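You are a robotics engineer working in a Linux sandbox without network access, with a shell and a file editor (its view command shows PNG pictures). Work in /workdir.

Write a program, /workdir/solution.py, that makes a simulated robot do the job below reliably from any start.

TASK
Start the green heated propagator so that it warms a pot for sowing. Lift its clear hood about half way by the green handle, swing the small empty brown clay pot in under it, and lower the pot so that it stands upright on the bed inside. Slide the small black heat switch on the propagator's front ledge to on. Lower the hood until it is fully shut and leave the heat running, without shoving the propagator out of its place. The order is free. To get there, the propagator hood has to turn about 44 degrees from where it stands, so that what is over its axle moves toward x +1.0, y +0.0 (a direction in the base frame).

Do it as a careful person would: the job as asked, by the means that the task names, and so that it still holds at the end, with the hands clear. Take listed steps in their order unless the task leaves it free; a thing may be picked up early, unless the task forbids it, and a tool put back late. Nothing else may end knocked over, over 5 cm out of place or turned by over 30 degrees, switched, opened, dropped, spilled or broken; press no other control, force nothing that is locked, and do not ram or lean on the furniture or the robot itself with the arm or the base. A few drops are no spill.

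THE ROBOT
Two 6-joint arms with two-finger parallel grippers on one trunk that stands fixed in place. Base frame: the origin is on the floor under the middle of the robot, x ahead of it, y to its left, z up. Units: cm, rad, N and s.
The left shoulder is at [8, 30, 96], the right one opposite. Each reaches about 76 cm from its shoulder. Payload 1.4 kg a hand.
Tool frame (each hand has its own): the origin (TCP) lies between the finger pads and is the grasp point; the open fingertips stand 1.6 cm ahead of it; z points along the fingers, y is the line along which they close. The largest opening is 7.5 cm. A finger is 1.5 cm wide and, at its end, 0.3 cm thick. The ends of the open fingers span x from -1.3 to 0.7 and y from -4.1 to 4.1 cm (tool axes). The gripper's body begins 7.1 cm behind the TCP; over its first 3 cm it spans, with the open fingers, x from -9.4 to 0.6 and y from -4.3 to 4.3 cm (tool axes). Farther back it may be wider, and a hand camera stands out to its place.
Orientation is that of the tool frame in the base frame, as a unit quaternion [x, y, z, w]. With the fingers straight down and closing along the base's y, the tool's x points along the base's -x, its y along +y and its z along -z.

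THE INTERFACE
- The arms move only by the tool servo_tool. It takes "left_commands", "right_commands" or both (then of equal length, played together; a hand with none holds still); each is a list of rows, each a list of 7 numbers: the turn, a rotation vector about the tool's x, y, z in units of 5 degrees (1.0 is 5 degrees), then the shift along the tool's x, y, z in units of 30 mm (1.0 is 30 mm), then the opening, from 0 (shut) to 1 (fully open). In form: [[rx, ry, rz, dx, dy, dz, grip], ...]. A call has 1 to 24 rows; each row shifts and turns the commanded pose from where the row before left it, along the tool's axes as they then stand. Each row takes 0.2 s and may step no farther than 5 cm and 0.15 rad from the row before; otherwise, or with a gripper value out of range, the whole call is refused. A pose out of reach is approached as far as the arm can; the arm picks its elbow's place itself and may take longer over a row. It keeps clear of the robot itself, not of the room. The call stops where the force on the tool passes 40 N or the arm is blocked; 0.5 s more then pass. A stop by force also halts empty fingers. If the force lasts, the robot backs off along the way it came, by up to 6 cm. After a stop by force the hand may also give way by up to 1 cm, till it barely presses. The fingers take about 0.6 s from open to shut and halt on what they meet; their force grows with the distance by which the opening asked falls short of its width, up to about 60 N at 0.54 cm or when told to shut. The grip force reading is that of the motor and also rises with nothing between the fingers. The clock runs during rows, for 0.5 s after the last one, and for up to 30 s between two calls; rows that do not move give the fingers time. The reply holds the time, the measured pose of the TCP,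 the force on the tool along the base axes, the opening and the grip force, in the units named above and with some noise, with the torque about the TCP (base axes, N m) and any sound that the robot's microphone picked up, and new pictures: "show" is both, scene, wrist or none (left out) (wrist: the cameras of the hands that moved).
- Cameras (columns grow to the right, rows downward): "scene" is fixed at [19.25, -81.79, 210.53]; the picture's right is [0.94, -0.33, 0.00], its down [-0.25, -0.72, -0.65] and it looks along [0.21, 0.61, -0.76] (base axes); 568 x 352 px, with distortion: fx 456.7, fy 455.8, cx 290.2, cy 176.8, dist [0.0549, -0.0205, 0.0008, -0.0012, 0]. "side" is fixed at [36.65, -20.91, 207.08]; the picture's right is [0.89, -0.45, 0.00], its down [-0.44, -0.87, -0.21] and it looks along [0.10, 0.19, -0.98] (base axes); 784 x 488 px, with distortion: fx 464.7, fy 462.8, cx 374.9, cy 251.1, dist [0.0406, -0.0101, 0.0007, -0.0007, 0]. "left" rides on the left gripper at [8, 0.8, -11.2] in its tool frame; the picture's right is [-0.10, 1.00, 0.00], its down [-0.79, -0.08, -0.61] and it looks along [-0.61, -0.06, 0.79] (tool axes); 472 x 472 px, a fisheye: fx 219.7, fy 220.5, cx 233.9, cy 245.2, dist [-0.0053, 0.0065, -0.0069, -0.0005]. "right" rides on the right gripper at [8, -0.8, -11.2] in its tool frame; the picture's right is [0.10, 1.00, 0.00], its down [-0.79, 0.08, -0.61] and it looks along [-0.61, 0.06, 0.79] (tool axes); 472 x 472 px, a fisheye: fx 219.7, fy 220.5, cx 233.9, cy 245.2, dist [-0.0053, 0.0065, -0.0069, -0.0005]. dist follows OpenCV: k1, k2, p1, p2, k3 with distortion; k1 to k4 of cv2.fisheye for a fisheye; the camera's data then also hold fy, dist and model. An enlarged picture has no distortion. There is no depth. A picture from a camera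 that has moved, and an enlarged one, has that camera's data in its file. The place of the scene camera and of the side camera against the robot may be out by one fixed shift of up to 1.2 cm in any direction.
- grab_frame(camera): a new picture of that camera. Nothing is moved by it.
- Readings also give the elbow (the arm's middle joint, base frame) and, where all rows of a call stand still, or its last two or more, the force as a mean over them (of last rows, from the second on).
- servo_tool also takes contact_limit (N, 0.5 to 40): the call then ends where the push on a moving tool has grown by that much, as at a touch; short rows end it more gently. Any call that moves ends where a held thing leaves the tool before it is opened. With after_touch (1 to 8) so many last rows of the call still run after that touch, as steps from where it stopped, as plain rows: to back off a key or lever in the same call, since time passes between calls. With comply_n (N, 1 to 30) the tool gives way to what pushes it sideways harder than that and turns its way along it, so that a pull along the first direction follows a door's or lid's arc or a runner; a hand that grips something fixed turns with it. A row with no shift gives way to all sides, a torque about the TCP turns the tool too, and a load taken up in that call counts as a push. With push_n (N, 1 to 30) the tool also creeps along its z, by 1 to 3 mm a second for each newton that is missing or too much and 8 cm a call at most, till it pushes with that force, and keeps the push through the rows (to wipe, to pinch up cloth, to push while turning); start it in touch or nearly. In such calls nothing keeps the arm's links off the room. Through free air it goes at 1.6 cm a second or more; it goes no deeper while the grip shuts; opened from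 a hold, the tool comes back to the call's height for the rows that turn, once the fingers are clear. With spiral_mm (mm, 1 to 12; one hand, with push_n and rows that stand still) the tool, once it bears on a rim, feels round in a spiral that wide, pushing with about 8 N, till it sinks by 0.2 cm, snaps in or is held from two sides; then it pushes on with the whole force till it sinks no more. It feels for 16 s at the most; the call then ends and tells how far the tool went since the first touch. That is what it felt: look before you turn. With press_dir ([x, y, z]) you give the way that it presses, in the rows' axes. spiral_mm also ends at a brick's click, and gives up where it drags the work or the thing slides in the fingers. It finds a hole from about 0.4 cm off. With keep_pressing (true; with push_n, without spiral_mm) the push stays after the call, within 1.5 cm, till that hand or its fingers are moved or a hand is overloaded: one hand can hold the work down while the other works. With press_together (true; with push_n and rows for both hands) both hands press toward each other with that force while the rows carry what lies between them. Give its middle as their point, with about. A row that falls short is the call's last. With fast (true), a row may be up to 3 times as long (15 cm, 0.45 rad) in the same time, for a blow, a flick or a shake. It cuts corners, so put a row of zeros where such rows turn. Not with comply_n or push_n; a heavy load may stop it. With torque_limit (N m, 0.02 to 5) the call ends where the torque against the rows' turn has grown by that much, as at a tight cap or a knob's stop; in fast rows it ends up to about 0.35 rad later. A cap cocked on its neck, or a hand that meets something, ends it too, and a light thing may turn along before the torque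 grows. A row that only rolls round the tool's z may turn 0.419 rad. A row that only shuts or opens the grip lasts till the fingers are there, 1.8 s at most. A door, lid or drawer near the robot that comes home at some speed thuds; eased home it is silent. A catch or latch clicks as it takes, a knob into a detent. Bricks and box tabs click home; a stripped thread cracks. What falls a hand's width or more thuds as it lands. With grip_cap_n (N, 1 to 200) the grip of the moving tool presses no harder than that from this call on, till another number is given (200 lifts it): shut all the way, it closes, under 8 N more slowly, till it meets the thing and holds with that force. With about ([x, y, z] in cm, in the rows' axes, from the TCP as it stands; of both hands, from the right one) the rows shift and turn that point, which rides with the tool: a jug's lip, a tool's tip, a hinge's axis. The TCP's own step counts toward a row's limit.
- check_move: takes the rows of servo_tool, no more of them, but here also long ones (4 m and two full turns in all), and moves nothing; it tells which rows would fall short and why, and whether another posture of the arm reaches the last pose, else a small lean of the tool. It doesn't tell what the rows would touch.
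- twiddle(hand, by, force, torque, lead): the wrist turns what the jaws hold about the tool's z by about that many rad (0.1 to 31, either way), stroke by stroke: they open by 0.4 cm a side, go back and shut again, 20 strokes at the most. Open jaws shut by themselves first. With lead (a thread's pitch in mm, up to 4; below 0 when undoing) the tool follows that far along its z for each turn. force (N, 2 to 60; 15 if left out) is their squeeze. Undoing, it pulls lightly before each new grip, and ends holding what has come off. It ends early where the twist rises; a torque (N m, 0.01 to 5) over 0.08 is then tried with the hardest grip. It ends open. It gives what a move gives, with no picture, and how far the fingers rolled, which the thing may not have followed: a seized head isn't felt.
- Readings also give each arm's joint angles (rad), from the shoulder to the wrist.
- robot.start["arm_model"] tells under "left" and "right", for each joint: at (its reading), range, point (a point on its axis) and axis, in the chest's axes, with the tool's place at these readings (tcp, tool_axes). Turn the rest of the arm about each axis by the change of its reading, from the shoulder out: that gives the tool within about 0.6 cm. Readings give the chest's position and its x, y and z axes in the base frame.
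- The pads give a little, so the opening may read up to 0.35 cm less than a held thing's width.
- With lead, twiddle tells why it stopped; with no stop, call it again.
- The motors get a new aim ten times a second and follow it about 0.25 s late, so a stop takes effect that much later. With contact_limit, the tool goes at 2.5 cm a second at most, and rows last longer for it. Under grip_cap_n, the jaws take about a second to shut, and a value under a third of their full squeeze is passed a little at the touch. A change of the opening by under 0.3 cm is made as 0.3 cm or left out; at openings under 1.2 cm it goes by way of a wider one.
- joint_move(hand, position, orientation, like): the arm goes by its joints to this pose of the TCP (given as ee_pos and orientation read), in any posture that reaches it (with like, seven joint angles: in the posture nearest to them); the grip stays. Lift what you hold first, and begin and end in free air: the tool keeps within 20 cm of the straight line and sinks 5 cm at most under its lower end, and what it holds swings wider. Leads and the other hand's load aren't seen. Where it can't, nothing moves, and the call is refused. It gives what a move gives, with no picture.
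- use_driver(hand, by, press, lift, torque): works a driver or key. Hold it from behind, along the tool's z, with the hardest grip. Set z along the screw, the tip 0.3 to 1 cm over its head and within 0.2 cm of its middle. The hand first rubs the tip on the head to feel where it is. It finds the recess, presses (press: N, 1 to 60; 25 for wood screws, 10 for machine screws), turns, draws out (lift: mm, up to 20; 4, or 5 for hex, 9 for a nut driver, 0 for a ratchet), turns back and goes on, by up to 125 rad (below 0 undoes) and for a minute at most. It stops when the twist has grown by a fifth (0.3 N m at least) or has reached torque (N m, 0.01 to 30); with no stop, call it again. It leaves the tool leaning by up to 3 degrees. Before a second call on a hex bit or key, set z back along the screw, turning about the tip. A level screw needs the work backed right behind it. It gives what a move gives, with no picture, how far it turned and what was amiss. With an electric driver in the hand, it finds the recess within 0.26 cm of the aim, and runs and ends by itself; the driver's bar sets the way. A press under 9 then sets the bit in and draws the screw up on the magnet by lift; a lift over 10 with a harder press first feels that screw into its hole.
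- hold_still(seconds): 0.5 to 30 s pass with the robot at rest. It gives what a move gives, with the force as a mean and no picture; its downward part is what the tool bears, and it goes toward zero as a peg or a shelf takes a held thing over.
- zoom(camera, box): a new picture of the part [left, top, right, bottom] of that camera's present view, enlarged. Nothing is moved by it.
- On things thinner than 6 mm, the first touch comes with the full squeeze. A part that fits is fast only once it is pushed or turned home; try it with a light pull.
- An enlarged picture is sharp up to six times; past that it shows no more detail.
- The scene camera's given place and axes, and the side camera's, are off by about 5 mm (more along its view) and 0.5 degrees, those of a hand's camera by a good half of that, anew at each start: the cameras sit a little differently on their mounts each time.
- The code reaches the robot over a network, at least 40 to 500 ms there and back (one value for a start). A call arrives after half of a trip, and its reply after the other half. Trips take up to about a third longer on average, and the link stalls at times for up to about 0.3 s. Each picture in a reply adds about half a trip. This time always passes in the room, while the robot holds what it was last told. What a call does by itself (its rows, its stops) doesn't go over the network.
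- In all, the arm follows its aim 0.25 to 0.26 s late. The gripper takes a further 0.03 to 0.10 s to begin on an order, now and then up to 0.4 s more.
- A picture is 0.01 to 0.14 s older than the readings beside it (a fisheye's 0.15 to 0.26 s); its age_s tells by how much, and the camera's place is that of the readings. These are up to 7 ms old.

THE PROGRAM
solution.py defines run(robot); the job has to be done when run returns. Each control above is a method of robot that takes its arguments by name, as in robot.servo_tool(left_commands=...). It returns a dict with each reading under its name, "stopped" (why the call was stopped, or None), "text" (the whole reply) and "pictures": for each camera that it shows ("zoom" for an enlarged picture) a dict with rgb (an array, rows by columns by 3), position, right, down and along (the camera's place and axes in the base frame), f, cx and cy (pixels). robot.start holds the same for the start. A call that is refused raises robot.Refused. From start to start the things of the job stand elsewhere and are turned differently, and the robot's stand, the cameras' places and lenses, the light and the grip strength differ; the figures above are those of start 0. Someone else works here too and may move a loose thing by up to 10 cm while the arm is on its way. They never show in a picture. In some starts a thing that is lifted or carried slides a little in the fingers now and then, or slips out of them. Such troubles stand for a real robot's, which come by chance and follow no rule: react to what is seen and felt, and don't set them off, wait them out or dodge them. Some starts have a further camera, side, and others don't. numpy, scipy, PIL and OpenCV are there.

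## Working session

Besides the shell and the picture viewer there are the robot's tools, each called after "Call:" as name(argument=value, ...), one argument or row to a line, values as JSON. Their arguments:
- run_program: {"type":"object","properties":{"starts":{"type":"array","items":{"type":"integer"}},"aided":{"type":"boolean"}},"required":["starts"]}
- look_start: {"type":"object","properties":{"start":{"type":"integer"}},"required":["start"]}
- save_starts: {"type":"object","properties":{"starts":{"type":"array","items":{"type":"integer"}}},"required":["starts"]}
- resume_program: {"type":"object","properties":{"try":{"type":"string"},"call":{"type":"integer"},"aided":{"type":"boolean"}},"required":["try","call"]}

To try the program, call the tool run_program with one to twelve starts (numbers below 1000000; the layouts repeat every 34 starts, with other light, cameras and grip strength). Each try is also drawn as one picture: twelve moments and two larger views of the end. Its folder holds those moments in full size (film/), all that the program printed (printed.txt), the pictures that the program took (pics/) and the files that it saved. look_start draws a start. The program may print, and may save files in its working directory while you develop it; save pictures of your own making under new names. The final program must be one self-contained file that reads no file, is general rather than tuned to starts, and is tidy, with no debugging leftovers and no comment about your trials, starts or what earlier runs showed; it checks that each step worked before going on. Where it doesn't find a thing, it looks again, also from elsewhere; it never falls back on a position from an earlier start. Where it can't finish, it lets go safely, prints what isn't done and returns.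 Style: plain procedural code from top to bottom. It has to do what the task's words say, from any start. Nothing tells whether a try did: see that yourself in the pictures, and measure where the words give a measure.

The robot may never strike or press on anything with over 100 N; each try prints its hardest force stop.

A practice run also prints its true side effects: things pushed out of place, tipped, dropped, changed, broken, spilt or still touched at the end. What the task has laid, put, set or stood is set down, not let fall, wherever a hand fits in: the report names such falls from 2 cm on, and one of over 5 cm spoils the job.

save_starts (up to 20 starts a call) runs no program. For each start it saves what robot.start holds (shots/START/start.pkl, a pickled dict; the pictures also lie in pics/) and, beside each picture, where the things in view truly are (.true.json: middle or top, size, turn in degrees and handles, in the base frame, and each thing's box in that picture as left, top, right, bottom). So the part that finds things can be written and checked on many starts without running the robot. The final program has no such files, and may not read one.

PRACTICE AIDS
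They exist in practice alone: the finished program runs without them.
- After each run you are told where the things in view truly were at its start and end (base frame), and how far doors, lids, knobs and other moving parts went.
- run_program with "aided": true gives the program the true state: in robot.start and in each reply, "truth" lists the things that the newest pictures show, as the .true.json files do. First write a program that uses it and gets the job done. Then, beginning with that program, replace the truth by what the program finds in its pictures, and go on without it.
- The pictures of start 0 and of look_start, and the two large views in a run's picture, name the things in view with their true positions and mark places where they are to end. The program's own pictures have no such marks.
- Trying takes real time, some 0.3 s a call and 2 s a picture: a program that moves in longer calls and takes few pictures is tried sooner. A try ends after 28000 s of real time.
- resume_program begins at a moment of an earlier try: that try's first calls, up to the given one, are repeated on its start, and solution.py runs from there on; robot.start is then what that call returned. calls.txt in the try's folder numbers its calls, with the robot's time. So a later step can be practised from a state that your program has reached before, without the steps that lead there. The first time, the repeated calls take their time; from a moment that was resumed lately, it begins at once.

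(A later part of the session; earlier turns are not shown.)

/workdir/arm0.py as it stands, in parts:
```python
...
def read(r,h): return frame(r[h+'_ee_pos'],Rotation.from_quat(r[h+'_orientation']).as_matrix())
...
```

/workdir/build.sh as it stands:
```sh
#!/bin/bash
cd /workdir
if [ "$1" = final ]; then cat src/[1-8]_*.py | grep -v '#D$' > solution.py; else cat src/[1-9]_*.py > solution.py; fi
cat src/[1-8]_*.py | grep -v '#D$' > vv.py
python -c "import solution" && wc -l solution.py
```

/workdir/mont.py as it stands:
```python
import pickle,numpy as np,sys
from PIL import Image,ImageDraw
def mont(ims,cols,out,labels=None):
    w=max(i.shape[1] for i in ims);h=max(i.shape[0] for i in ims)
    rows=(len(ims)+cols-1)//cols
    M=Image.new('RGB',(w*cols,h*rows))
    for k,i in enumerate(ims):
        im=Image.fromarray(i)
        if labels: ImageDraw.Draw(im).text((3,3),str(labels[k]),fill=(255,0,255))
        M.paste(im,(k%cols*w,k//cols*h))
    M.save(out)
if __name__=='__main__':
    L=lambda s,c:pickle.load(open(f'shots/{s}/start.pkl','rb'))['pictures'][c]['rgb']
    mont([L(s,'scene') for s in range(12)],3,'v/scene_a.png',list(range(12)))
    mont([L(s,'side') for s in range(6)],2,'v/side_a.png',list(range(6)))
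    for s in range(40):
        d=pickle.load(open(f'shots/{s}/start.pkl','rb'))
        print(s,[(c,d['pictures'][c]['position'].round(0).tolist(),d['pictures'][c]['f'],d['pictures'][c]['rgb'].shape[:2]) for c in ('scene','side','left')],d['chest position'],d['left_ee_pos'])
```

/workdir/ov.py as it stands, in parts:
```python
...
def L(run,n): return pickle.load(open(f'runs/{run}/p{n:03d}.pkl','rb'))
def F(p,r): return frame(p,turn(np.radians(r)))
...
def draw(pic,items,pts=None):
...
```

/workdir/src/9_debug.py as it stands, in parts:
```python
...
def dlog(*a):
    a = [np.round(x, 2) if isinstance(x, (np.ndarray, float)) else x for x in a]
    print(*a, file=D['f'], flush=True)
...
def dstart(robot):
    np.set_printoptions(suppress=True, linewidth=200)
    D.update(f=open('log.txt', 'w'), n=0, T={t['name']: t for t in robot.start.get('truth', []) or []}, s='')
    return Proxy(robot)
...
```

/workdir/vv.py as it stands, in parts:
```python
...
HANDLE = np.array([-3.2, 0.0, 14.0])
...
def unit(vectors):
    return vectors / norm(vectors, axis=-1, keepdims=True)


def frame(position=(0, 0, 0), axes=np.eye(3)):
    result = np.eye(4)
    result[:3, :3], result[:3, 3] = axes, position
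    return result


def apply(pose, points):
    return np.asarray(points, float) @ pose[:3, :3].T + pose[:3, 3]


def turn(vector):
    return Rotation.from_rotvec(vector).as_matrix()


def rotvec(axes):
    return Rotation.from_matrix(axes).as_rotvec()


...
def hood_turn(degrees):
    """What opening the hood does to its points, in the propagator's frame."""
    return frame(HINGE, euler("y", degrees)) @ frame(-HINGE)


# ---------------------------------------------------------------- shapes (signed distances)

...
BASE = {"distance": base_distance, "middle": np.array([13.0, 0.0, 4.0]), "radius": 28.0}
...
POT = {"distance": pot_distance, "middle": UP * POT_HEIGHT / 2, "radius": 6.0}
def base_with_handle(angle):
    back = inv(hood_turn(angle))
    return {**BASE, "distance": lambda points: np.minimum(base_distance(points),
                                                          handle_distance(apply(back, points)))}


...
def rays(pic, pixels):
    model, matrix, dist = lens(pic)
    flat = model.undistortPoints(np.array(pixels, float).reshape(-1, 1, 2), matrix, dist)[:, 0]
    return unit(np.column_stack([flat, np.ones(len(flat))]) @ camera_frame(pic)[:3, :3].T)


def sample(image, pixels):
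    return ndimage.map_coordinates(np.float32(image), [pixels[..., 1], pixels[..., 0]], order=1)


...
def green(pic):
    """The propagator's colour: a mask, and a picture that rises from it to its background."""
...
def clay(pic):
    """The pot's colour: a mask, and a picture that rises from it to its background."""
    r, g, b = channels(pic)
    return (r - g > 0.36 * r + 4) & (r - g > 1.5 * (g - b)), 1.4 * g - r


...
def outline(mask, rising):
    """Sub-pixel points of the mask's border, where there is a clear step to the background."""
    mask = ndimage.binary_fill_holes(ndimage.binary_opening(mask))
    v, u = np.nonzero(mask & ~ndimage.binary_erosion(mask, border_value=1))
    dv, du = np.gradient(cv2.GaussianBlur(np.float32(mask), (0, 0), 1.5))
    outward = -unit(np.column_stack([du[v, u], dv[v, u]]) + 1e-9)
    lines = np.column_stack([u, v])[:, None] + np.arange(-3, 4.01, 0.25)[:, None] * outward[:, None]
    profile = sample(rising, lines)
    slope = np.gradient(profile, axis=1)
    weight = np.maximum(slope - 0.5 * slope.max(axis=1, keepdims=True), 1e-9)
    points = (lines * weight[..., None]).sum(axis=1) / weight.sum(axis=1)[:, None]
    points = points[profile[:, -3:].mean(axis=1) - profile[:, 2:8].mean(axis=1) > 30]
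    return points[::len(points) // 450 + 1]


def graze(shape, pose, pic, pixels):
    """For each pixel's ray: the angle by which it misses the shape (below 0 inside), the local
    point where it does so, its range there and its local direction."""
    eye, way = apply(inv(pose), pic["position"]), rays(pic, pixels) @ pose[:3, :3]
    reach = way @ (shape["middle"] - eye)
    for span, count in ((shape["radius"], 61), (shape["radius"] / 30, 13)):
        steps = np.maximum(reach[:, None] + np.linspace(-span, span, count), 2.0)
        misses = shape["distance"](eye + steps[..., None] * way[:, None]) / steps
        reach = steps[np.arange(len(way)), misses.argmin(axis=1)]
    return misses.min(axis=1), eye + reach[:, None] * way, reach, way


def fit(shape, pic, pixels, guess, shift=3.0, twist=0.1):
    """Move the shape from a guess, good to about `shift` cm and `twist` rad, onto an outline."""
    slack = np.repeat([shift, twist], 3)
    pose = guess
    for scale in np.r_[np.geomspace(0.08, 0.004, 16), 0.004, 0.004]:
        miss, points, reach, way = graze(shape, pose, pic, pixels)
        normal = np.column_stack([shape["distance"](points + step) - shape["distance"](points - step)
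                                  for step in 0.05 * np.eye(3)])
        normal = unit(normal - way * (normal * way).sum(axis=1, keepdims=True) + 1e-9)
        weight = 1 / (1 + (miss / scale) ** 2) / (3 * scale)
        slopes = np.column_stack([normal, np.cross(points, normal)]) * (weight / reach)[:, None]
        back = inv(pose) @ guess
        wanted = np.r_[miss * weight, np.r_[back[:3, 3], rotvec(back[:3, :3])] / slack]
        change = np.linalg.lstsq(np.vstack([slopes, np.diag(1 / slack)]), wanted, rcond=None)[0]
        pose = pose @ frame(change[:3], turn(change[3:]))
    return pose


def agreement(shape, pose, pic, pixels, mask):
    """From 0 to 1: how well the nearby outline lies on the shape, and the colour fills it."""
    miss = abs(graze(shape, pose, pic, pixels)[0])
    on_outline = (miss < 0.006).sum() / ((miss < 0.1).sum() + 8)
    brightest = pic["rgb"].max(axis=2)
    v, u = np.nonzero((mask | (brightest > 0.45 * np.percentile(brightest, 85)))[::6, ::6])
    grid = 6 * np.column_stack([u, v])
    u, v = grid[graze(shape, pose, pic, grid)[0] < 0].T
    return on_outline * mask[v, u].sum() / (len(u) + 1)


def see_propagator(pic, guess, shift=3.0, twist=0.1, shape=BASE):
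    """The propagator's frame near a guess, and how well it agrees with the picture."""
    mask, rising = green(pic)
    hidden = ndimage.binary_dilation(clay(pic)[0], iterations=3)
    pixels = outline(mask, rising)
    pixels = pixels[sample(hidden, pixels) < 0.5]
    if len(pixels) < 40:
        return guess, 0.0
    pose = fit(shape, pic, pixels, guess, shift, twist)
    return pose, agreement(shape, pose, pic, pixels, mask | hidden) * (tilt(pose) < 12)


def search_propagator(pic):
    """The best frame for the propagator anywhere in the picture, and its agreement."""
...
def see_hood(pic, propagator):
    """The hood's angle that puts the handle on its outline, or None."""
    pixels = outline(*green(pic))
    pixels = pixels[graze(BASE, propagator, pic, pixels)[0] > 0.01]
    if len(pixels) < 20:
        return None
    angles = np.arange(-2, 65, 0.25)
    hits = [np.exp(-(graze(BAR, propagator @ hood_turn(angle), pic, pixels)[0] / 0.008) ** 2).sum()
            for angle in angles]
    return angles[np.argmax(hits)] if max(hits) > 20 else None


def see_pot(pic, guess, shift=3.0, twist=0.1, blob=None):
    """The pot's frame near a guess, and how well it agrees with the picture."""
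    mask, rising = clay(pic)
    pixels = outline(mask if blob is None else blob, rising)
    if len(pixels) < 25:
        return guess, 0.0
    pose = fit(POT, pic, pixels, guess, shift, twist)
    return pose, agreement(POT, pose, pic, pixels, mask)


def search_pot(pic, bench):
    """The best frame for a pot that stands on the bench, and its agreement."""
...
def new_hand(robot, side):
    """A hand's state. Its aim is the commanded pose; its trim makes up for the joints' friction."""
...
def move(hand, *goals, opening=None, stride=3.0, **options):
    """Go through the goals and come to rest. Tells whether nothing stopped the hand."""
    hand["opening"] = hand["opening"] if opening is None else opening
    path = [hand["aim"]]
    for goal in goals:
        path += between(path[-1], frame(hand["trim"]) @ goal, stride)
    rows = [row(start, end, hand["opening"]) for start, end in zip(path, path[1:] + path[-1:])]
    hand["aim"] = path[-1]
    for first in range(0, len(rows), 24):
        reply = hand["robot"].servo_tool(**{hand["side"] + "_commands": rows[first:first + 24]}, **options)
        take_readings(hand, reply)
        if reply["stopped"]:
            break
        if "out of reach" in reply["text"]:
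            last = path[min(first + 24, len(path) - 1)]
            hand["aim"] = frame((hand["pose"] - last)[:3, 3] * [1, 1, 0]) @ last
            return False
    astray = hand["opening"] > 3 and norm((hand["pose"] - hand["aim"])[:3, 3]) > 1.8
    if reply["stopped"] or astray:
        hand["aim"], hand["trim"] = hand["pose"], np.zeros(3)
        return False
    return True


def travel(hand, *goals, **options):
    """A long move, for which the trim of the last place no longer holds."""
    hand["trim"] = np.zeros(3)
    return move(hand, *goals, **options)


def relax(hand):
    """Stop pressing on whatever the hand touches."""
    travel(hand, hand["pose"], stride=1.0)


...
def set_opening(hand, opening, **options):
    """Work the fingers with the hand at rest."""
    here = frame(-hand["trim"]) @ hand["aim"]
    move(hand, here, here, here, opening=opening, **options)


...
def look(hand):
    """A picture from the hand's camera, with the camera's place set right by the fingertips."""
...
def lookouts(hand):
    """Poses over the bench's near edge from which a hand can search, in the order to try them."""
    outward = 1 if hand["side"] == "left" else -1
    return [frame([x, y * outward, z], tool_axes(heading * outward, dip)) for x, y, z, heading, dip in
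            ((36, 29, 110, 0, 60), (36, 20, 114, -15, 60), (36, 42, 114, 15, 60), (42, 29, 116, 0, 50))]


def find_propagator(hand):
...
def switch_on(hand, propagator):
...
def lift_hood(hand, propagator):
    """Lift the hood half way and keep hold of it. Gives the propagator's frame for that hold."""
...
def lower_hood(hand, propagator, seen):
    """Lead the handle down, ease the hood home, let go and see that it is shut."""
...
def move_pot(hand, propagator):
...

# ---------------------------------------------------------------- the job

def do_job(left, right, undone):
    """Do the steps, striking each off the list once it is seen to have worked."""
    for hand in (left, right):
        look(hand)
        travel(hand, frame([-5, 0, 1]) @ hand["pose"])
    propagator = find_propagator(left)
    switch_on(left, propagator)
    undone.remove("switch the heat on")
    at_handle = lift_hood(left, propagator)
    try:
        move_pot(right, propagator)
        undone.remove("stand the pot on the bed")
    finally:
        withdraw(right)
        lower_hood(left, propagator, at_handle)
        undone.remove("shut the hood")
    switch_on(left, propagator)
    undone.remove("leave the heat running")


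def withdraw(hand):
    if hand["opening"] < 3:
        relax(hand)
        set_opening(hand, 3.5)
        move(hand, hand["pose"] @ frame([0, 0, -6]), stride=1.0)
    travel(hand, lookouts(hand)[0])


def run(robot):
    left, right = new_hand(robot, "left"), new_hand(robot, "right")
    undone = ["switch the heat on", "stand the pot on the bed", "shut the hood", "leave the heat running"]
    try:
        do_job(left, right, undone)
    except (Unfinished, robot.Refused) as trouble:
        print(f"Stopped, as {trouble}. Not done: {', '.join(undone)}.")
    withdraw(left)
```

```bash
cd /workdir && ls; ls runs 2>/dev/null | tail -15; cat hl.sh ov.py; grep -n "hood hits" */015_start41/log.txt */015_start*/log.txt | head -30
```

```text
arm0.py
build.sh
cr.py
ex.py
hl.sh
lg.sh
lib0.py
m.py
mont.py
nom.pkl
ov.py
pics
pv.py
runs
shots
sm.py
solution.py
src
start0
t1.py
t2.py
t3.py
t4.py
t5.py
t6.py
t7.py
t8.py
t9.py
tab.py
u.py
v
vis.py
vv.py
x1.py
014_start15
014_start28
014_start9
015_start41
015_start45
015_start46
015_start47
015_start48
015_start50
015_start51
015_start52
015_start53
015_start54
015_start55
015_start56
#!/bin/bash
grep -A1 -E "^#.*(_hood|_handle|<lift|<lower_h)" runs/$1/log.txt | grep -v '^--' | sed 's/np.float64//g; s/ pot \[.*//; s/trim \[0. 0. 0.\]//; s/ sw 1.4//; s/set_opening/so/;s/<lift_h[a-z]*//;s/<lower_h[a-z]*//' | grep -v "pic left" | cut -c1-${2:-170}
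import pickle,numpy as np,cv2
from vv import *
from mont import mont
np.set_printoptions(suppress=True,precision=2,linewidth=200)
def L(run,n): return pickle.load(open(f'runs/{run}/p{n:03d}.pkl','rb'))
def F(p,r): return frame(p,turn(np.radians(r)))
def show(T): return f"{T[:3,3].round(2)} {np.degrees(rotvec(T[:3,:3])).round(1)}"
def draw(pic,items,pts=None):
    im=np.ascontiguousarray(pic['rgb']).copy()
    v,u=np.mgrid[0:472:2,0:472:2];g=np.column_stack([u.ravel(),v.ravel()])
    for shape,T in items:
        m=(graze(shape,T,pic,g)[0]).reshape(u.shape);m=cv2.warpAffine(np.float32(m),np.array([[2.,0,0],[0,2,0]]),(472,472),borderMode=cv2.BORDER_REPLICATE)<0
        im[m&~ndimage.binary_erosion(m,border_value=1)]=(0,255,255)
    if pts is not None:
        for x,y in np.round(pts).astype(int).clip(0,471): im[y,x]=(255,0,255)
    return np.ascontiguousarray(im[::-1,::-1])
runs/015_start41/log.txt:171:   hood hits 78.35 1.75
runs/015_start41/log.txt:191:   hood hits 97.11 0.0
runs/015_start41/log.txt:171:   hood hits 78.35 1.75
runs/015_start41/log.txt:191:   hood hits 97.11 0.0
runs/015_start45/log.txt:172:   hood hits 98.84 0.0
runs/015_start46/log.txt:172:   hood hits 96.72 0.0
runs/015_start47/log.txt:173:   hood hits 100.8 0.0
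runs/015_start48/log.txt:170:   hood hits 99.97 0.0
runs/015_start50/log.txt:173:   hood hits 102.12 0.0
runs/015_start51/log.txt:173:   hood hits 94.74 0.0
runs/015_start52/log.txt:169:   hood hits 97.58 0.0
runs/015_start53/log.txt:174:   hood hits 93.36 0.0
runs/015_start54/log.txt:173:   hood hits 109.11 0.0
runs/015_start55/log.txt:168:   hood hits 94.27 0.0
runs/015_start56/log.txt:171:   hood hits 102.29 0.0
```

```bash
cd /workdir && cat mont.py; sed -n 166,172p runs/015_start41/log.txt; sed -n 186,192p runs/015_start41/log.txt; grep -n "search prop" runs/015_start41/log.txt
cat > t10.py <<'E'
from ov import *
a=L('015_start41',110);b=L('015_start41',126)
Ta=F([57.88,23.24,86.58],[3.2,-1.7,-1.]);Tb=F([56.57,23.25,87.5],[3.2,-.2,-1.1])
ims=[draw(a['pic'],[(base_with_handle(0),Ta)],outline(*green(a['pic']))),draw(b['pic'],[(base_with_handle(0),Tb)],outline(*green(b['pic'])))]
cv2.imwrite('v/h41.png',cv2.resize(np.hstack(ims),None,fx=1.6,fy=1.6)[...,::-1])
E
python t10.py
```

```text
import pickle,numpy as np,sys
from PIL import Image,ImageDraw
def mont(ims,cols,out,labels=None):
    w=max(i.shape[1] for i in ims);h=max(i.shape[0] for i in ims)
    rows=(len(ims)+cols-1)//cols
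    M=Image.new('RGB',(w*cols,h*rows))
    for k,i in enumerate(ims):
        im=Image.fromarray(i)
        if labels: ImageDraw.Draw(im).text((3,3),str(labels[k]),fill=(255,0,255))
        M.paste(im,(k%cols*w,k//cols*h))
    M.save(out)
if __name__=='__main__':
    L=lambda s,c:pickle.load(open(f'shots/{s}/start.pkl','rb'))['pictures'][c]['rgb']
    mont([L(s,'scene') for s in range(12)],3,'v/scene_a.png',list(range(12)))
    mont([L(s,'side') for s in range(6)],2,'v/side_a.png',list(range(6)))
    for s in range(40):
        d=pickle.load(open(f'shots/{s}/start.pkl','rb'))
        print(s,[(c,d['pictures'][c]['position'].round(0).tolist(),d['pictures'][c]['f'],d['pictures'][c]['rgb'].shape[:2]) for c in ('scene','side','left')],d['chest position'],d['left_ee_pos'])
#107 t=172 l set_opening<release_handle<lower_hood<do at [ 54.24  22.37 101.6 ] lag [ 0.   -0.04  0.2 ] trim [0. 0. 0.] F=[ 1 -1  0] w=3.53 gf=0.0   
#108 t=174 l release_handle<lower_hood<do_job at [ 46.14  22.75 101.54] lag [0.22 0.01 0.1 ] trim [0. 0. 0.] F=[ 2 -1 -4] w=3.53 gf=0.1   
#109 t=176 l travel<find_hood<lower_hood<do_job at [ 45.27  22.54 100.84] lag [0.12 0.09 0.11] trim [0. 0. 0.] F=[ 3 -1 -2] w=4.03 gf=0.0   
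#110 pic left sight_propagator<find_hood<lower_hood<do 
   sight prop [57.88 23.24 86.58] [ 3.2 -1.7 -1. ] 0.72
   hood hits 78.35 1.75
#111 t=178 l travel<take_handle<lower_hood<do_job at [ 45.22  22.58 101.43] lag [-0.14  0.16 -0.32] trim [0. 0. 0.] F=[ 0  0 -3] w=4.03 gf=0.2   
#123 t=200 l set_opening<release_handle<lower_hood<do at [ 54.04  22.52 101.72] lag [-0.04 -0.04  0.31] trim [0. 0. 0.] F=[ 2  0 -1] w=3.56 gf=0.1   
#124 t=203 l release_handle<lower_hood<do_job at [ 46.27  22.71 101.65] lag [ 0.1  -0.08  0.21] trim [0. 0. 0.] F=[ 3  0 -2] w=3.56 gf=0.0   
#125 t=204 l travel<find_hood<lower_hood<do_job at [ 45.21  22.54 100.88] lag [0.06 0.09 0.15] trim [0. 0. 0.] F=[ 2 -1 -4] w=4.05 gf=0.0   
#126 pic left sight_propagator<find_hood<lower_hood<do 
   sight prop [56.57 23.25 87.5 ] [ 3.2 -0.2 -1.1] 0.83
   hood hits 97.11 0.0
#127 t=210 l travel<heat_is_on<switch_on<do_job at [ 43.98  19.45 101.82] lag [-0.19 -0.03  0.16] trim [0. 0. 0.] F=[-4  1 -2] w=7.5 gf=0.2   
10:   search prop [56.4  22.09 86.77] [ 1.2 -0.2 -3.3] 0.91
```

View /workdir/v/h41.png

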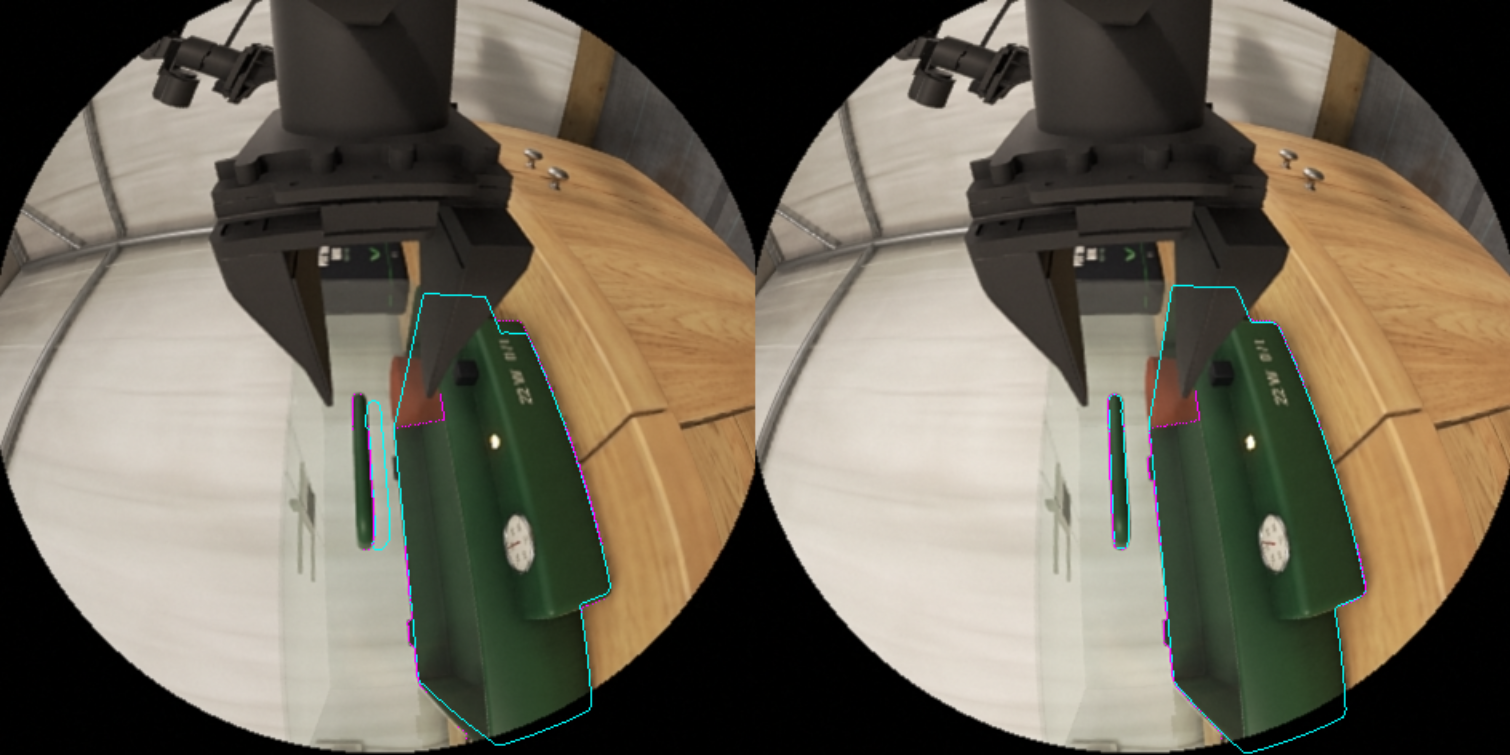

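```bash
cd /workdir && cat > t11.py <<'E'
import re,glob,sys
from ov import *
import vv
from multiprocessing import Pool
def outline2(mask, rising):
    mask = ndimage.binary_fill_holes(ndimage.binary_opening(mask))
    v, u = np.nonzero(mask & ~ndimage.binary_erosion(mask, border_value=1))
    dv, du = np.gradient(cv2.GaussianBlur(np.float32(mask), (0, 0), 1.5))
    outward = -unit(np.column_stack([du[v, u], dv[v, u]]) + 1e-9)
    lines = np.column_stack([u, v])[:, None] + np.arange(-3, 4.01, 0.25)[:, None] * outward[:, None]
    profile = sample(rising, lines)
    slope = np.gradient(profile, axis=1)
    weight = np.maximum(slope - 0.5 * slope.max(axis=1, keepdims=True), 1e-9)
    points = (lines * weight[..., None]).sum(axis=1) / weight.sum(axis=1)[:, None]
    points = np.c_[points,outward][profile[:, -3:].mean(axis=1) - profile[:, 2:8].mean(axis=1) > 30]
    return points[::len(points) // 450 + 1]
def fit2(shape, pic, edges, guess, shift=3.0, twist=0.1):
    slack = np.repeat([shift, twist], 3)
    pose = guess
    pixels=edges[:,:2]
    out=rays(pic,pixels+edges[:,2:])-rays(pic,pixels)
    for scale in np.r_[np.geomspace(0.08, 0.004, 16), 0.004, 0.004]:
        miss, points, reach, way = graze(shape, pose, pic, pixels)
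        normal = np.column_stack([shape["distance"](points + step) - shape["distance"](points - step)
                                  for step in 0.05 * np.eye(3)])
        normal = unit(normal - way * (normal * way).sum(axis=1, keepdims=True) + 1e-9)
        weight = ((out@pose[:3,:3]*normal).sum(axis=1)>0) / (1 + (miss / scale) ** 2) / (3 * scale)
        slopes = np.column_stack([normal, np.cross(points, normal)]) * (weight / reach)[:, None]
        back = inv(pose) @ guess
        wanted = np.r_[miss * weight, np.r_[back[:3, 3], rotvec(back[:3, :3])] / slack]
        change = np.linalg.lstsq(np.vstack([slopes, np.diag(1 / slack)]), wanted, rcond=None)[0]
        pose = pose @ frame(change[:3], turn(change[3:]))
    return pose
def job(a):
    run,n,G=a
    d=L(run,n);pic=d['pic']
    mask, rising = green(pic)
    hidden = ndimage.binary_dilation(clay(pic)[0], iterations=3)
    e=outline2(mask,rising);e=e[sample(hidden,e[:,:2])<.5]
    rng=np.random.default_rng(n);sh=base_with_handle(0)
    res=[[],[]]
    for k in range(6):
        g=G if k==0 else G@frame(rng.normal(0,1.2,3),turn(rng.normal(0,.035,3)))
        for j,P in enumerate((fit(sh,pic,e[:,:2],g,2,.1),fit2(sh,pic,e,g,2,.1))):
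            res[j].append((agreement(sh,P,pic,e[:,:2],mask|hidden),apply(P,HANDLE)))
    best=max(res[0]+res[1],key=lambda r:r[0])
    return run,n,d['who'][17:28],round(best[0],2),[np.round([norm(r[1]-best[1]) for r in R],1) for R in res]
if __name__=='__main__':
    J=[]
    for f in sorted(glob.glob('runs/015_*/log.txt')):
        t=open(f).read();run=f.split('/')[1]
        m=re.search(r'search prop \[(.*?)\] \[(.*?)\]',t);G=F(*[np.array(x.split(),float) for x in m.groups()])
        for n in re.findall(r'#(\d+) pic left sight_propagator<(?:take_handle|find_hood)',t): J.append((run,int(n),G))
    R=Pool(4).map(job,J)
    for r in R:
        if max(r[4][0].max(),r[4][1].max())>.3: print(*r[:4],*r[4])
    print(len(R),[sum((r[4][j]>.5).sum() for r in R) for j in (0,1)])
E
time OMP_NUM_THREADS=1 python t11.py
```

```text
015_start41 30 take_handle 0.95 [1.6 1.4 1.4 0.  0.  1.9] [0. 0. 0. 0. 0. 0.]
015_start41 32 take_handle 0.94 [1.3 1.2 1.2 1.2 0.  0. ] [0. 0. 2. 0. 0. 0.]
015_start41 110 find_hood<l 0.88 [1.4 0.  0.  1.5 1.4 0. ] [0. 0. 0. 0. 0. 0.]
015_start41 112 take_handle 0.9 [1.4 1.4 1.4 1.7 0.  1.4] [0. 0. 0. 0. 0. 0.]
015_start41 114 take_handle 0.89 [1.2 1.2 1.2 1.2 1.5 1.8] [0. 0. 0. 0. 0. 0.]
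015_start41 126 find_hood<l 0.83 [0.  1.3 0.  0.  0.  0. ] [0. 0. 0. 0. 0. 0.]
015_start45 30 take_handle 0.9 [0. 0. 0. 1. 0. 0.] [0. 0. 0. 0. 0. 0.]
015_start45 32 take_handle 0.87 [0.  0.  1.6 0.  1.2 0. ] [0.  0.  1.6 0.  0.  0. ]
015_start45 110 find_hood<l 0.86 [0.  1.4 1.4 0.  0.  0. ] [0. 0. 0. 0. 0. 0.]
015_start46 29 take_handle 0.91 [0.  0.  0.  1.6 1.4 0.7] [0.  0.  0.  1.6 0.  0.9]
015_start46 31 take_handle 0.95 [0.  0.  1.1 0.  1.1 1.6] [0. 0. 0. 0. 0. 0.]
015_start46 111 find_hood<l 0.81 [0.  0.  0.  0.  0.6 0. ] [0.  0.  0.  0.  0.8 0. ]
015_start47 31 take_handle 0.91 [0.  0.  0.  0.  0.  1.5] [0. 0. 0. 0. 0. 0.]
015_start47 33 take_handle 0.94 [0.  0.  0.  0.  1.3 1.2] [0. 0. 0. 0. 0. 0.]
015_start47 112 find_hood<l 0.85 [0.  0.  0.  0.  1.4 1.4] [0. 0. 0. 0. 0. 0.]
015_start48 28 take_handle 0.89 [0.  0.  0.  1.7 0.  1.4] [0. 0. 0. 0. 0. 0.]
015_start48 30 take_handle 0.94 [0.  1.2 0.  0.  0.  0. ] [0. 0. 0. 0. 0. 0.]
015_start48 109 find_hood<l 0.89 [0.  0.  0.  1.2 0.  0. ] [0. 0. 0. 0. 0. 0.]
015_start50 32 take_handle 0.91 [0. 0. 0. 0. 1. 0.] [0.  0.  1.8 0.  0.  0. ]
015_start50 112 find_hood<l 0.78 [0.  0.  0.  0.  1.3 1.3] [0. 0. 0. 0. 0. 0.]
015_start51 30 take_handle 0.91 [0.  1.5 0.  0.  0.  0. ] [0. 0. 0. 0. 0. 0.]
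015_start51 32 take_handle 0.91 [0.  0.  0.  0.  1.2 1.2] [0. 0. 0. 0. 0. 0.]
015_start51 112 find_hood<l 0.84 [0.  0.  0.  0.  1.4 1.4] [0. 0. 0. 0. 0. 0.]
015_start52 27 take_handle 0.86 [0. 1. 0. 0. 0. 0.] [0. 0. 0. 0. 0. 0.]
015_start52 29 take_handle 0.9 [0.  0.  0.  0.  1.2 0. ] [0. 0. 0. 0. 0. 0.]
015_start53 28 take_handle 0.94 [1.3 1.3 0.  0.  0.  1.3] [0. 0. 0. 0. 0. 0.]
015_start53 30 take_handle 0.9 [0. 1. 0. 0. 0. 1.] [0. 0. 0. 0. 0. 0.]
015_start53 111 find_hood<l 0.89 [1.3 0.  1.3 1.4 1.3 0. ] [0. 0. 0. 0. 0. 0.]
015_start54 30 take_handle 0.94 [0.  1.1 0.  0.  0.  0. ] [0. 0. 0. 0. 0. 0.]
015_start54 32 take_handle 0.91 [0.  0.  1.3 0.  1.2 1.2] [0.  0.  1.8 0.  0.  0. ]
015_start54 112 find_hood<l 0.9 [0.  1.4 0.  1.1 0.  0. ] [0. 0. 0. 0. 0. 0.]
015_start55 28 take_handle 0.86 [0.  0.4 0.  1.2 0.  0. ] [0.  0.4 0.  0.  0.  0. ]
015_start55 30 take_handle 0.87 [0.  0.  4.2 0.  0.  2. ] [0.  0.  1.5 0.  0.  1.8]
015_start55 107 find_hood<l 0.82 [0.  0.  0.  0.  1.3 0. ] [0. 0. 0. 0. 0. 0.]
015_start56 27 take_handle 0.95 [0.  0.  1.4 0.  1.6 1.4] [0. 0. 0. 0. 0. 0.]
015_start56 29 take_handle 0.87 [0.  0.  0.  0.3 1.  1.1] [0.  0.  0.  0.4 0.  0.6]
015_start56 109 find_hood<l 0.87 [0.  0.  1.1 1.1 0.  0. ] [0. 0. 0. 0. 0. 0.]
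39 [np.int64(80), np.int64(10)]
real	0m27.175s
user	0m47.435s
sys	0m2.955s
```

```bash
cd /workdir && cp vv.py vv_old.py && python - <<'E'
p='src/2_vision.py';s=open(p).read()
def R(a,b,n=1):
    global s
    assert s.count(a)>=1,a
    s=s.replace(a,b)
R('''    """Sub-pixel points of the mask's border, where there is a clear step to the background."""''',
'''    """The mask's edges with a clear step to the background: rows of a pixel and the way outward."""''')
R('''    points = points[profile[:, -3:].mean(axis=1) - profile[:, 2:8].mean(axis=1) > 30]
    return points[::len(points) // 450 + 1]''',
'''    edges = np.hstack([points, outward])[profile[:, -3:].mean(axis=1) - profile[:, 2:8].mean(axis=1) > 30]
    return edges[::len(edges) // 450 + 1]''')
R('''rays(pic, pixels) @ pose[:3, :3]
    reach''','''rays(pic, pixels[:, :2]) @ pose[:3, :3]
    reach''')
R('''def fit(shape, pic, pixels, guess, shift=3.0, twist=0.1):''','''def fit(shape, pic, edges, guess, shift, twist):''')
R('''    pose = guess
    for scale in np.r_[np.geomspace(0.08, 0.004, 16), 0.004, 0.004]:
        miss, points, reach, way = graze(shape, pose, pic, pixels)''',
'''    outward = rays(pic, edges[:, :2] + edges[:, 2:]) - rays(pic, edges[:, :2])
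    pose = guess
    for scale in np.r_[np.geomspace(0.08, 0.004, 16), 0.004, 0.004]:
        miss, points, reach, way = graze(shape, pose, pic, edges)''')
R('''        weight = 1 / (1 + (miss / scale) ** 2) / (3 * scale)''',
'''        same_side = (normal * (outward @ pose[:3, :3])).sum(axis=1) > 0
        weight = same_side / (1 + (miss / scale) ** 2) / (3 * scale)''')
R('''def agreement(shape, pose, pic, pixels, mask):''','''def agreement(shape, pose, pic, edges, mask):''')
R('''    miss = abs(graze(shape, pose, pic, pixels)[0])''','''    miss = abs(graze(shape, pose, pic, edges)[0])''')
R('''def see_propagator(pic, guess, shift=3.0, twist=0.1, shape=BASE):''','''def see_propagator(pic, guess, shift, twist, shape=BASE):''')
R('''    pixels = outline(mask, rising)
    pixels = pixels[sample(hidden, pixels) < 0.5]
    if len(pixels) < 40:
        return guess, 0.0
    pose = fit(shape, pic, pixels, guess, shift, twist)
    return pose, agreement(shape, pose, pic, pixels, mask | hidden)''',
'''    edges = outline(mask, rising)
    edges = edges[sample(hidden, edges) < 0.5]
    if len(edges) < 40:
        return guess, 0.0
    pose = fit(shape, pic, edges, guess, shift, twist)
    return pose, agreement(shape, pose, pic, edges, mask | hidden)''')
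R('''    pixels = outline(*green(pic))
    pixels = pixels[graze(BASE, propagator, pic, pixels)[0] > 0.01]
    if len(pixels) < 20:''','''    edges = outline(*green(pic))
    edges = edges[graze(BASE, propagator, pic, edges)[0] > 0.01]
    if len(edges) < 20:''')
R('''hood_turn(angle), pic, pixels)[0]''','''hood_turn(angle), pic, edges)[0]''')
R('''    pixels = outline(mask if blob is None else blob, rising)
    if len(pixels) < 25:
        return guess, 0.0
    pose = fit(POT, pic, pixels, guess, shift, twist)
    return pose, agreement(POT, pose, pic, pixels, mask)''','''    edges = outline(mask if blob is None else blob, rising)
    if len(edges) < 25:
        return guess, 0.0
    pose = fit(POT, pic, edges, guess, shift, twist)
    return pose, agreement(POT, pose, pic, edges, mask)''')
open(p,'w').write(s)
E
./build.sh
cat > t12.py <<'E'
import re,glob,sys
from ov import *
import vv,vv_old
from multiprocessing import Pool
def job(a):
    run,n,tag,G,sc=a
    d=L(run,n);pic=d['pic'];rng=np.random.default_rng(n);out=[]
    g=G@frame(rng.normal(0,.7,3),turn(rng.normal(0,.03,3)))
    for m in (vv_old,vv):
        if tag=='search prop': r=m.search_propagator(pic)
        elif tag=='search pot': r=m.search_pot(pic,G[2,3])
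        elif tag=='sight prop': r=m.see_propagator(pic,g,2,.1,m.base_with_handle(0) if 'handle' in d['who'] or 'find_hood' in d['who'] else m.BASE)
        elif tag=='sight held': r=m.see_pot(pic,g,3,.4)
        else: r=m.see_pot(pic,g)
        out+=[norm((r[0]-G)[:3,3]) if r[0] is not None else 99,r[1]]
    return run,n,tag,sc,np.array(out)
if __name__=='__main__':
    J=[]
    for f in sorted(glob.glob('runs/015_*/log.txt')):
        t=open(f).read();run=f.split('/')[1]
        for n,tag,p,r,sc in re.findall(r'#(\d+) pic .*\n +(search prop|search pot|sight prop|sight held|sight pot|placed) \[(.*?)\] \[(.*?)\] ([\d.]+)',t):
            J.append((run,int(n),tag,F(np.array(p.split(),float),np.array(r.split(),float)),float(sc)))
    R=Pool(4).map(job,J)
    for r in R:
        if max(r[4][0],r[4][2])>.6 or abs(r[4][1]-r[4][3])>.05: print(*r)
    print(len(R),np.mean([r[4] for r in R],axis=0))
E
time OMP_NUM_THREADS=1 python t12.py
```

```text
901 solution.py
015_start41 30 sight prop 0.81 [0.61 0.79 1.89 0.95]
015_start41 32 sight prop 0.84 [0.47 0.85 1.37 0.94]
015_start41 110 sight prop 0.72 [1.6  0.88 1.6  0.88]
015_start41 112 sight prop 0.8 [0.12 0.77 1.77 0.9 ]
015_start41 114 sight prop 0.82 [0.32 0.76 1.47 0.89]
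015_start41 126 sight prop 0.83 [1.56 0.7  0.   0.83]
015_start45 110 sight prop 0.86 [1.58 0.63 0.01 0.86]
015_start47 69 sight held 0.91 [0.   0.91 0.19 0.82]
015_start48 30 sight prop 0.94 [1.43 0.8  0.01 0.94]
015_start51 30 sight prop 0.91 [1.76 0.73 0.01 0.91]
015_start51 77 sight prop 0.52 [0.82 0.52 0.81 0.52]
015_start52 27 sight prop 0.86 [0.93 0.64 0.02 0.86]
015_start53 28 sight prop 0.72 [0.08 0.72 1.51 0.94]
015_start53 30 sight prop 0.71 [0.   0.71 1.25 0.9 ]
015_start54 30 sight prop 0.94 [1.37 0.69 0.   0.94]
015_start54 74 sight held 0.82 [0.77 0.9  0.77 0.9 ]
015_start54 112 sight prop 0.9 [1.36 0.67 0.   0.9 ]
015_start56 62 sight held 0.78 [0.73 0.95 0.73 0.95]
015_start56 76 sight held 0.92 [0.62 0.77 0.62 0.77]
292 [0.08 0.85 0.07 0.85]
real	0m26.043s
user	0m48.200s
sys	0m2.766s
```

```bash
cd /workdir && python - <<'E'
import re
p='src/6_pot.py';s=open(p).read()
s=re.sub(r'\boutward\(', 'facing_away(', s);open(p,'w').write(s)
p='src/7_run.py'
open(p,'w').write('''

# ---------------------------------------------------------------- the job

def get_ready(hand):
    """Measure the camera's mount while the fingers are wide open, and draw back from the bench."""
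    look(hand)
    travel(hand, frame([-5, 0, 1]) @ hand["pose"])


def withdraw(hand):
    """Let go of whatever the hand holds and take it clear of the work."""
    if hand["opening"] < 3:
        relax(hand)
        set_opening(hand, 3.5)
        move(hand, hand["pose"] @ frame([0, 0, -6]), stride=1.0)
    travel(hand, lookouts(hand)[0])


def do_job(left, right, undone):
    """Do the steps, striking each off the list once it is seen to have worked."""
    get_ready(left)
    get_ready(right)
    propagator = find_propagator(left)
    switch_on(left, propagator)
    undone.remove("switch the heat on")
    at_handle = lift_hood(left, propagator)
    try:
        move_pot(right, propagator)
        undone.remove("stand the pot on the bed")
    finally:
        withdraw(right)
        lower_hood(left, propagator, at_handle)
        undone.remove("shut the hood")
    switch_on(left, propagator)
    undone.remove("leave the heat running")


def run(robot):
    robot = dstart(robot)  #D
    left, right = new_hand(robot, "left"), new_hand(robot, "right")
    undone = ["switch the heat on", "stand the pot on the bed", "shut the hood", "leave the heat running"]
    try:
        do_job(left, right, undone)
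    except (Unfinished, robot.Refused) as trouble:
        print(f"Stopped, as {trouble}. Not done: {', '.join(undone)}.")
        dlog('STOPPED', trouble)  #D
    withdraw(left)
''')
p='src/3_motion.py';s=open(p).read()
a='''    """Go through the goals and come to rest. Tells whether nothing stopped the hand."""'''
assert a in s
s=s.replace(a,'''    """Go through the goals and come to rest. Tells whether nothing stopped the hand.
    Rows count from the commanded pose, so the aim is brought up to date where they fell short."""''')
open(p,'w').write(s)
E
./build.sh; awk 'length>110' vv.py; grep -n -B3 "^# ---" vv.py | head -60; python -m pyflakes vv.py 2>&1 | head
```

```text
909 solution.py
39-    """A step of the job could not be done."""
40-
41-
42:# ---------------------------------------------------------------- geometry
--
81-    return frame(HINGE, euler("y", degrees)) @ frame(-HINGE)
82-
83-
84:# ---------------------------------------------------------------- shapes (signed distances)
--
119-                                                          handle_distance(apply(back, points)))}
120-
121-
122:# ---------------------------------------------------------------- pictures
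--
335-
336-
337-
338:# ---------------------------------------------------------------- moving and looking
--
470-    raise Unfinished("the propagator was lost from sight")
471-
472-
473:# ---------------------------------------------------------------- the switch
--
512-        raise Unfinished("the heat switch did not slide to on")
513-
514-
515:# ---------------------------------------------------------------- the hood
--
595-    raise Unfinished("the hood did not shut")
596-
597-
598:# ---------------------------------------------------------------- the pot
--
785-
786-
787-
788:# ---------------------------------------------------------------- the job
python3.13: No module named pyflakes
```

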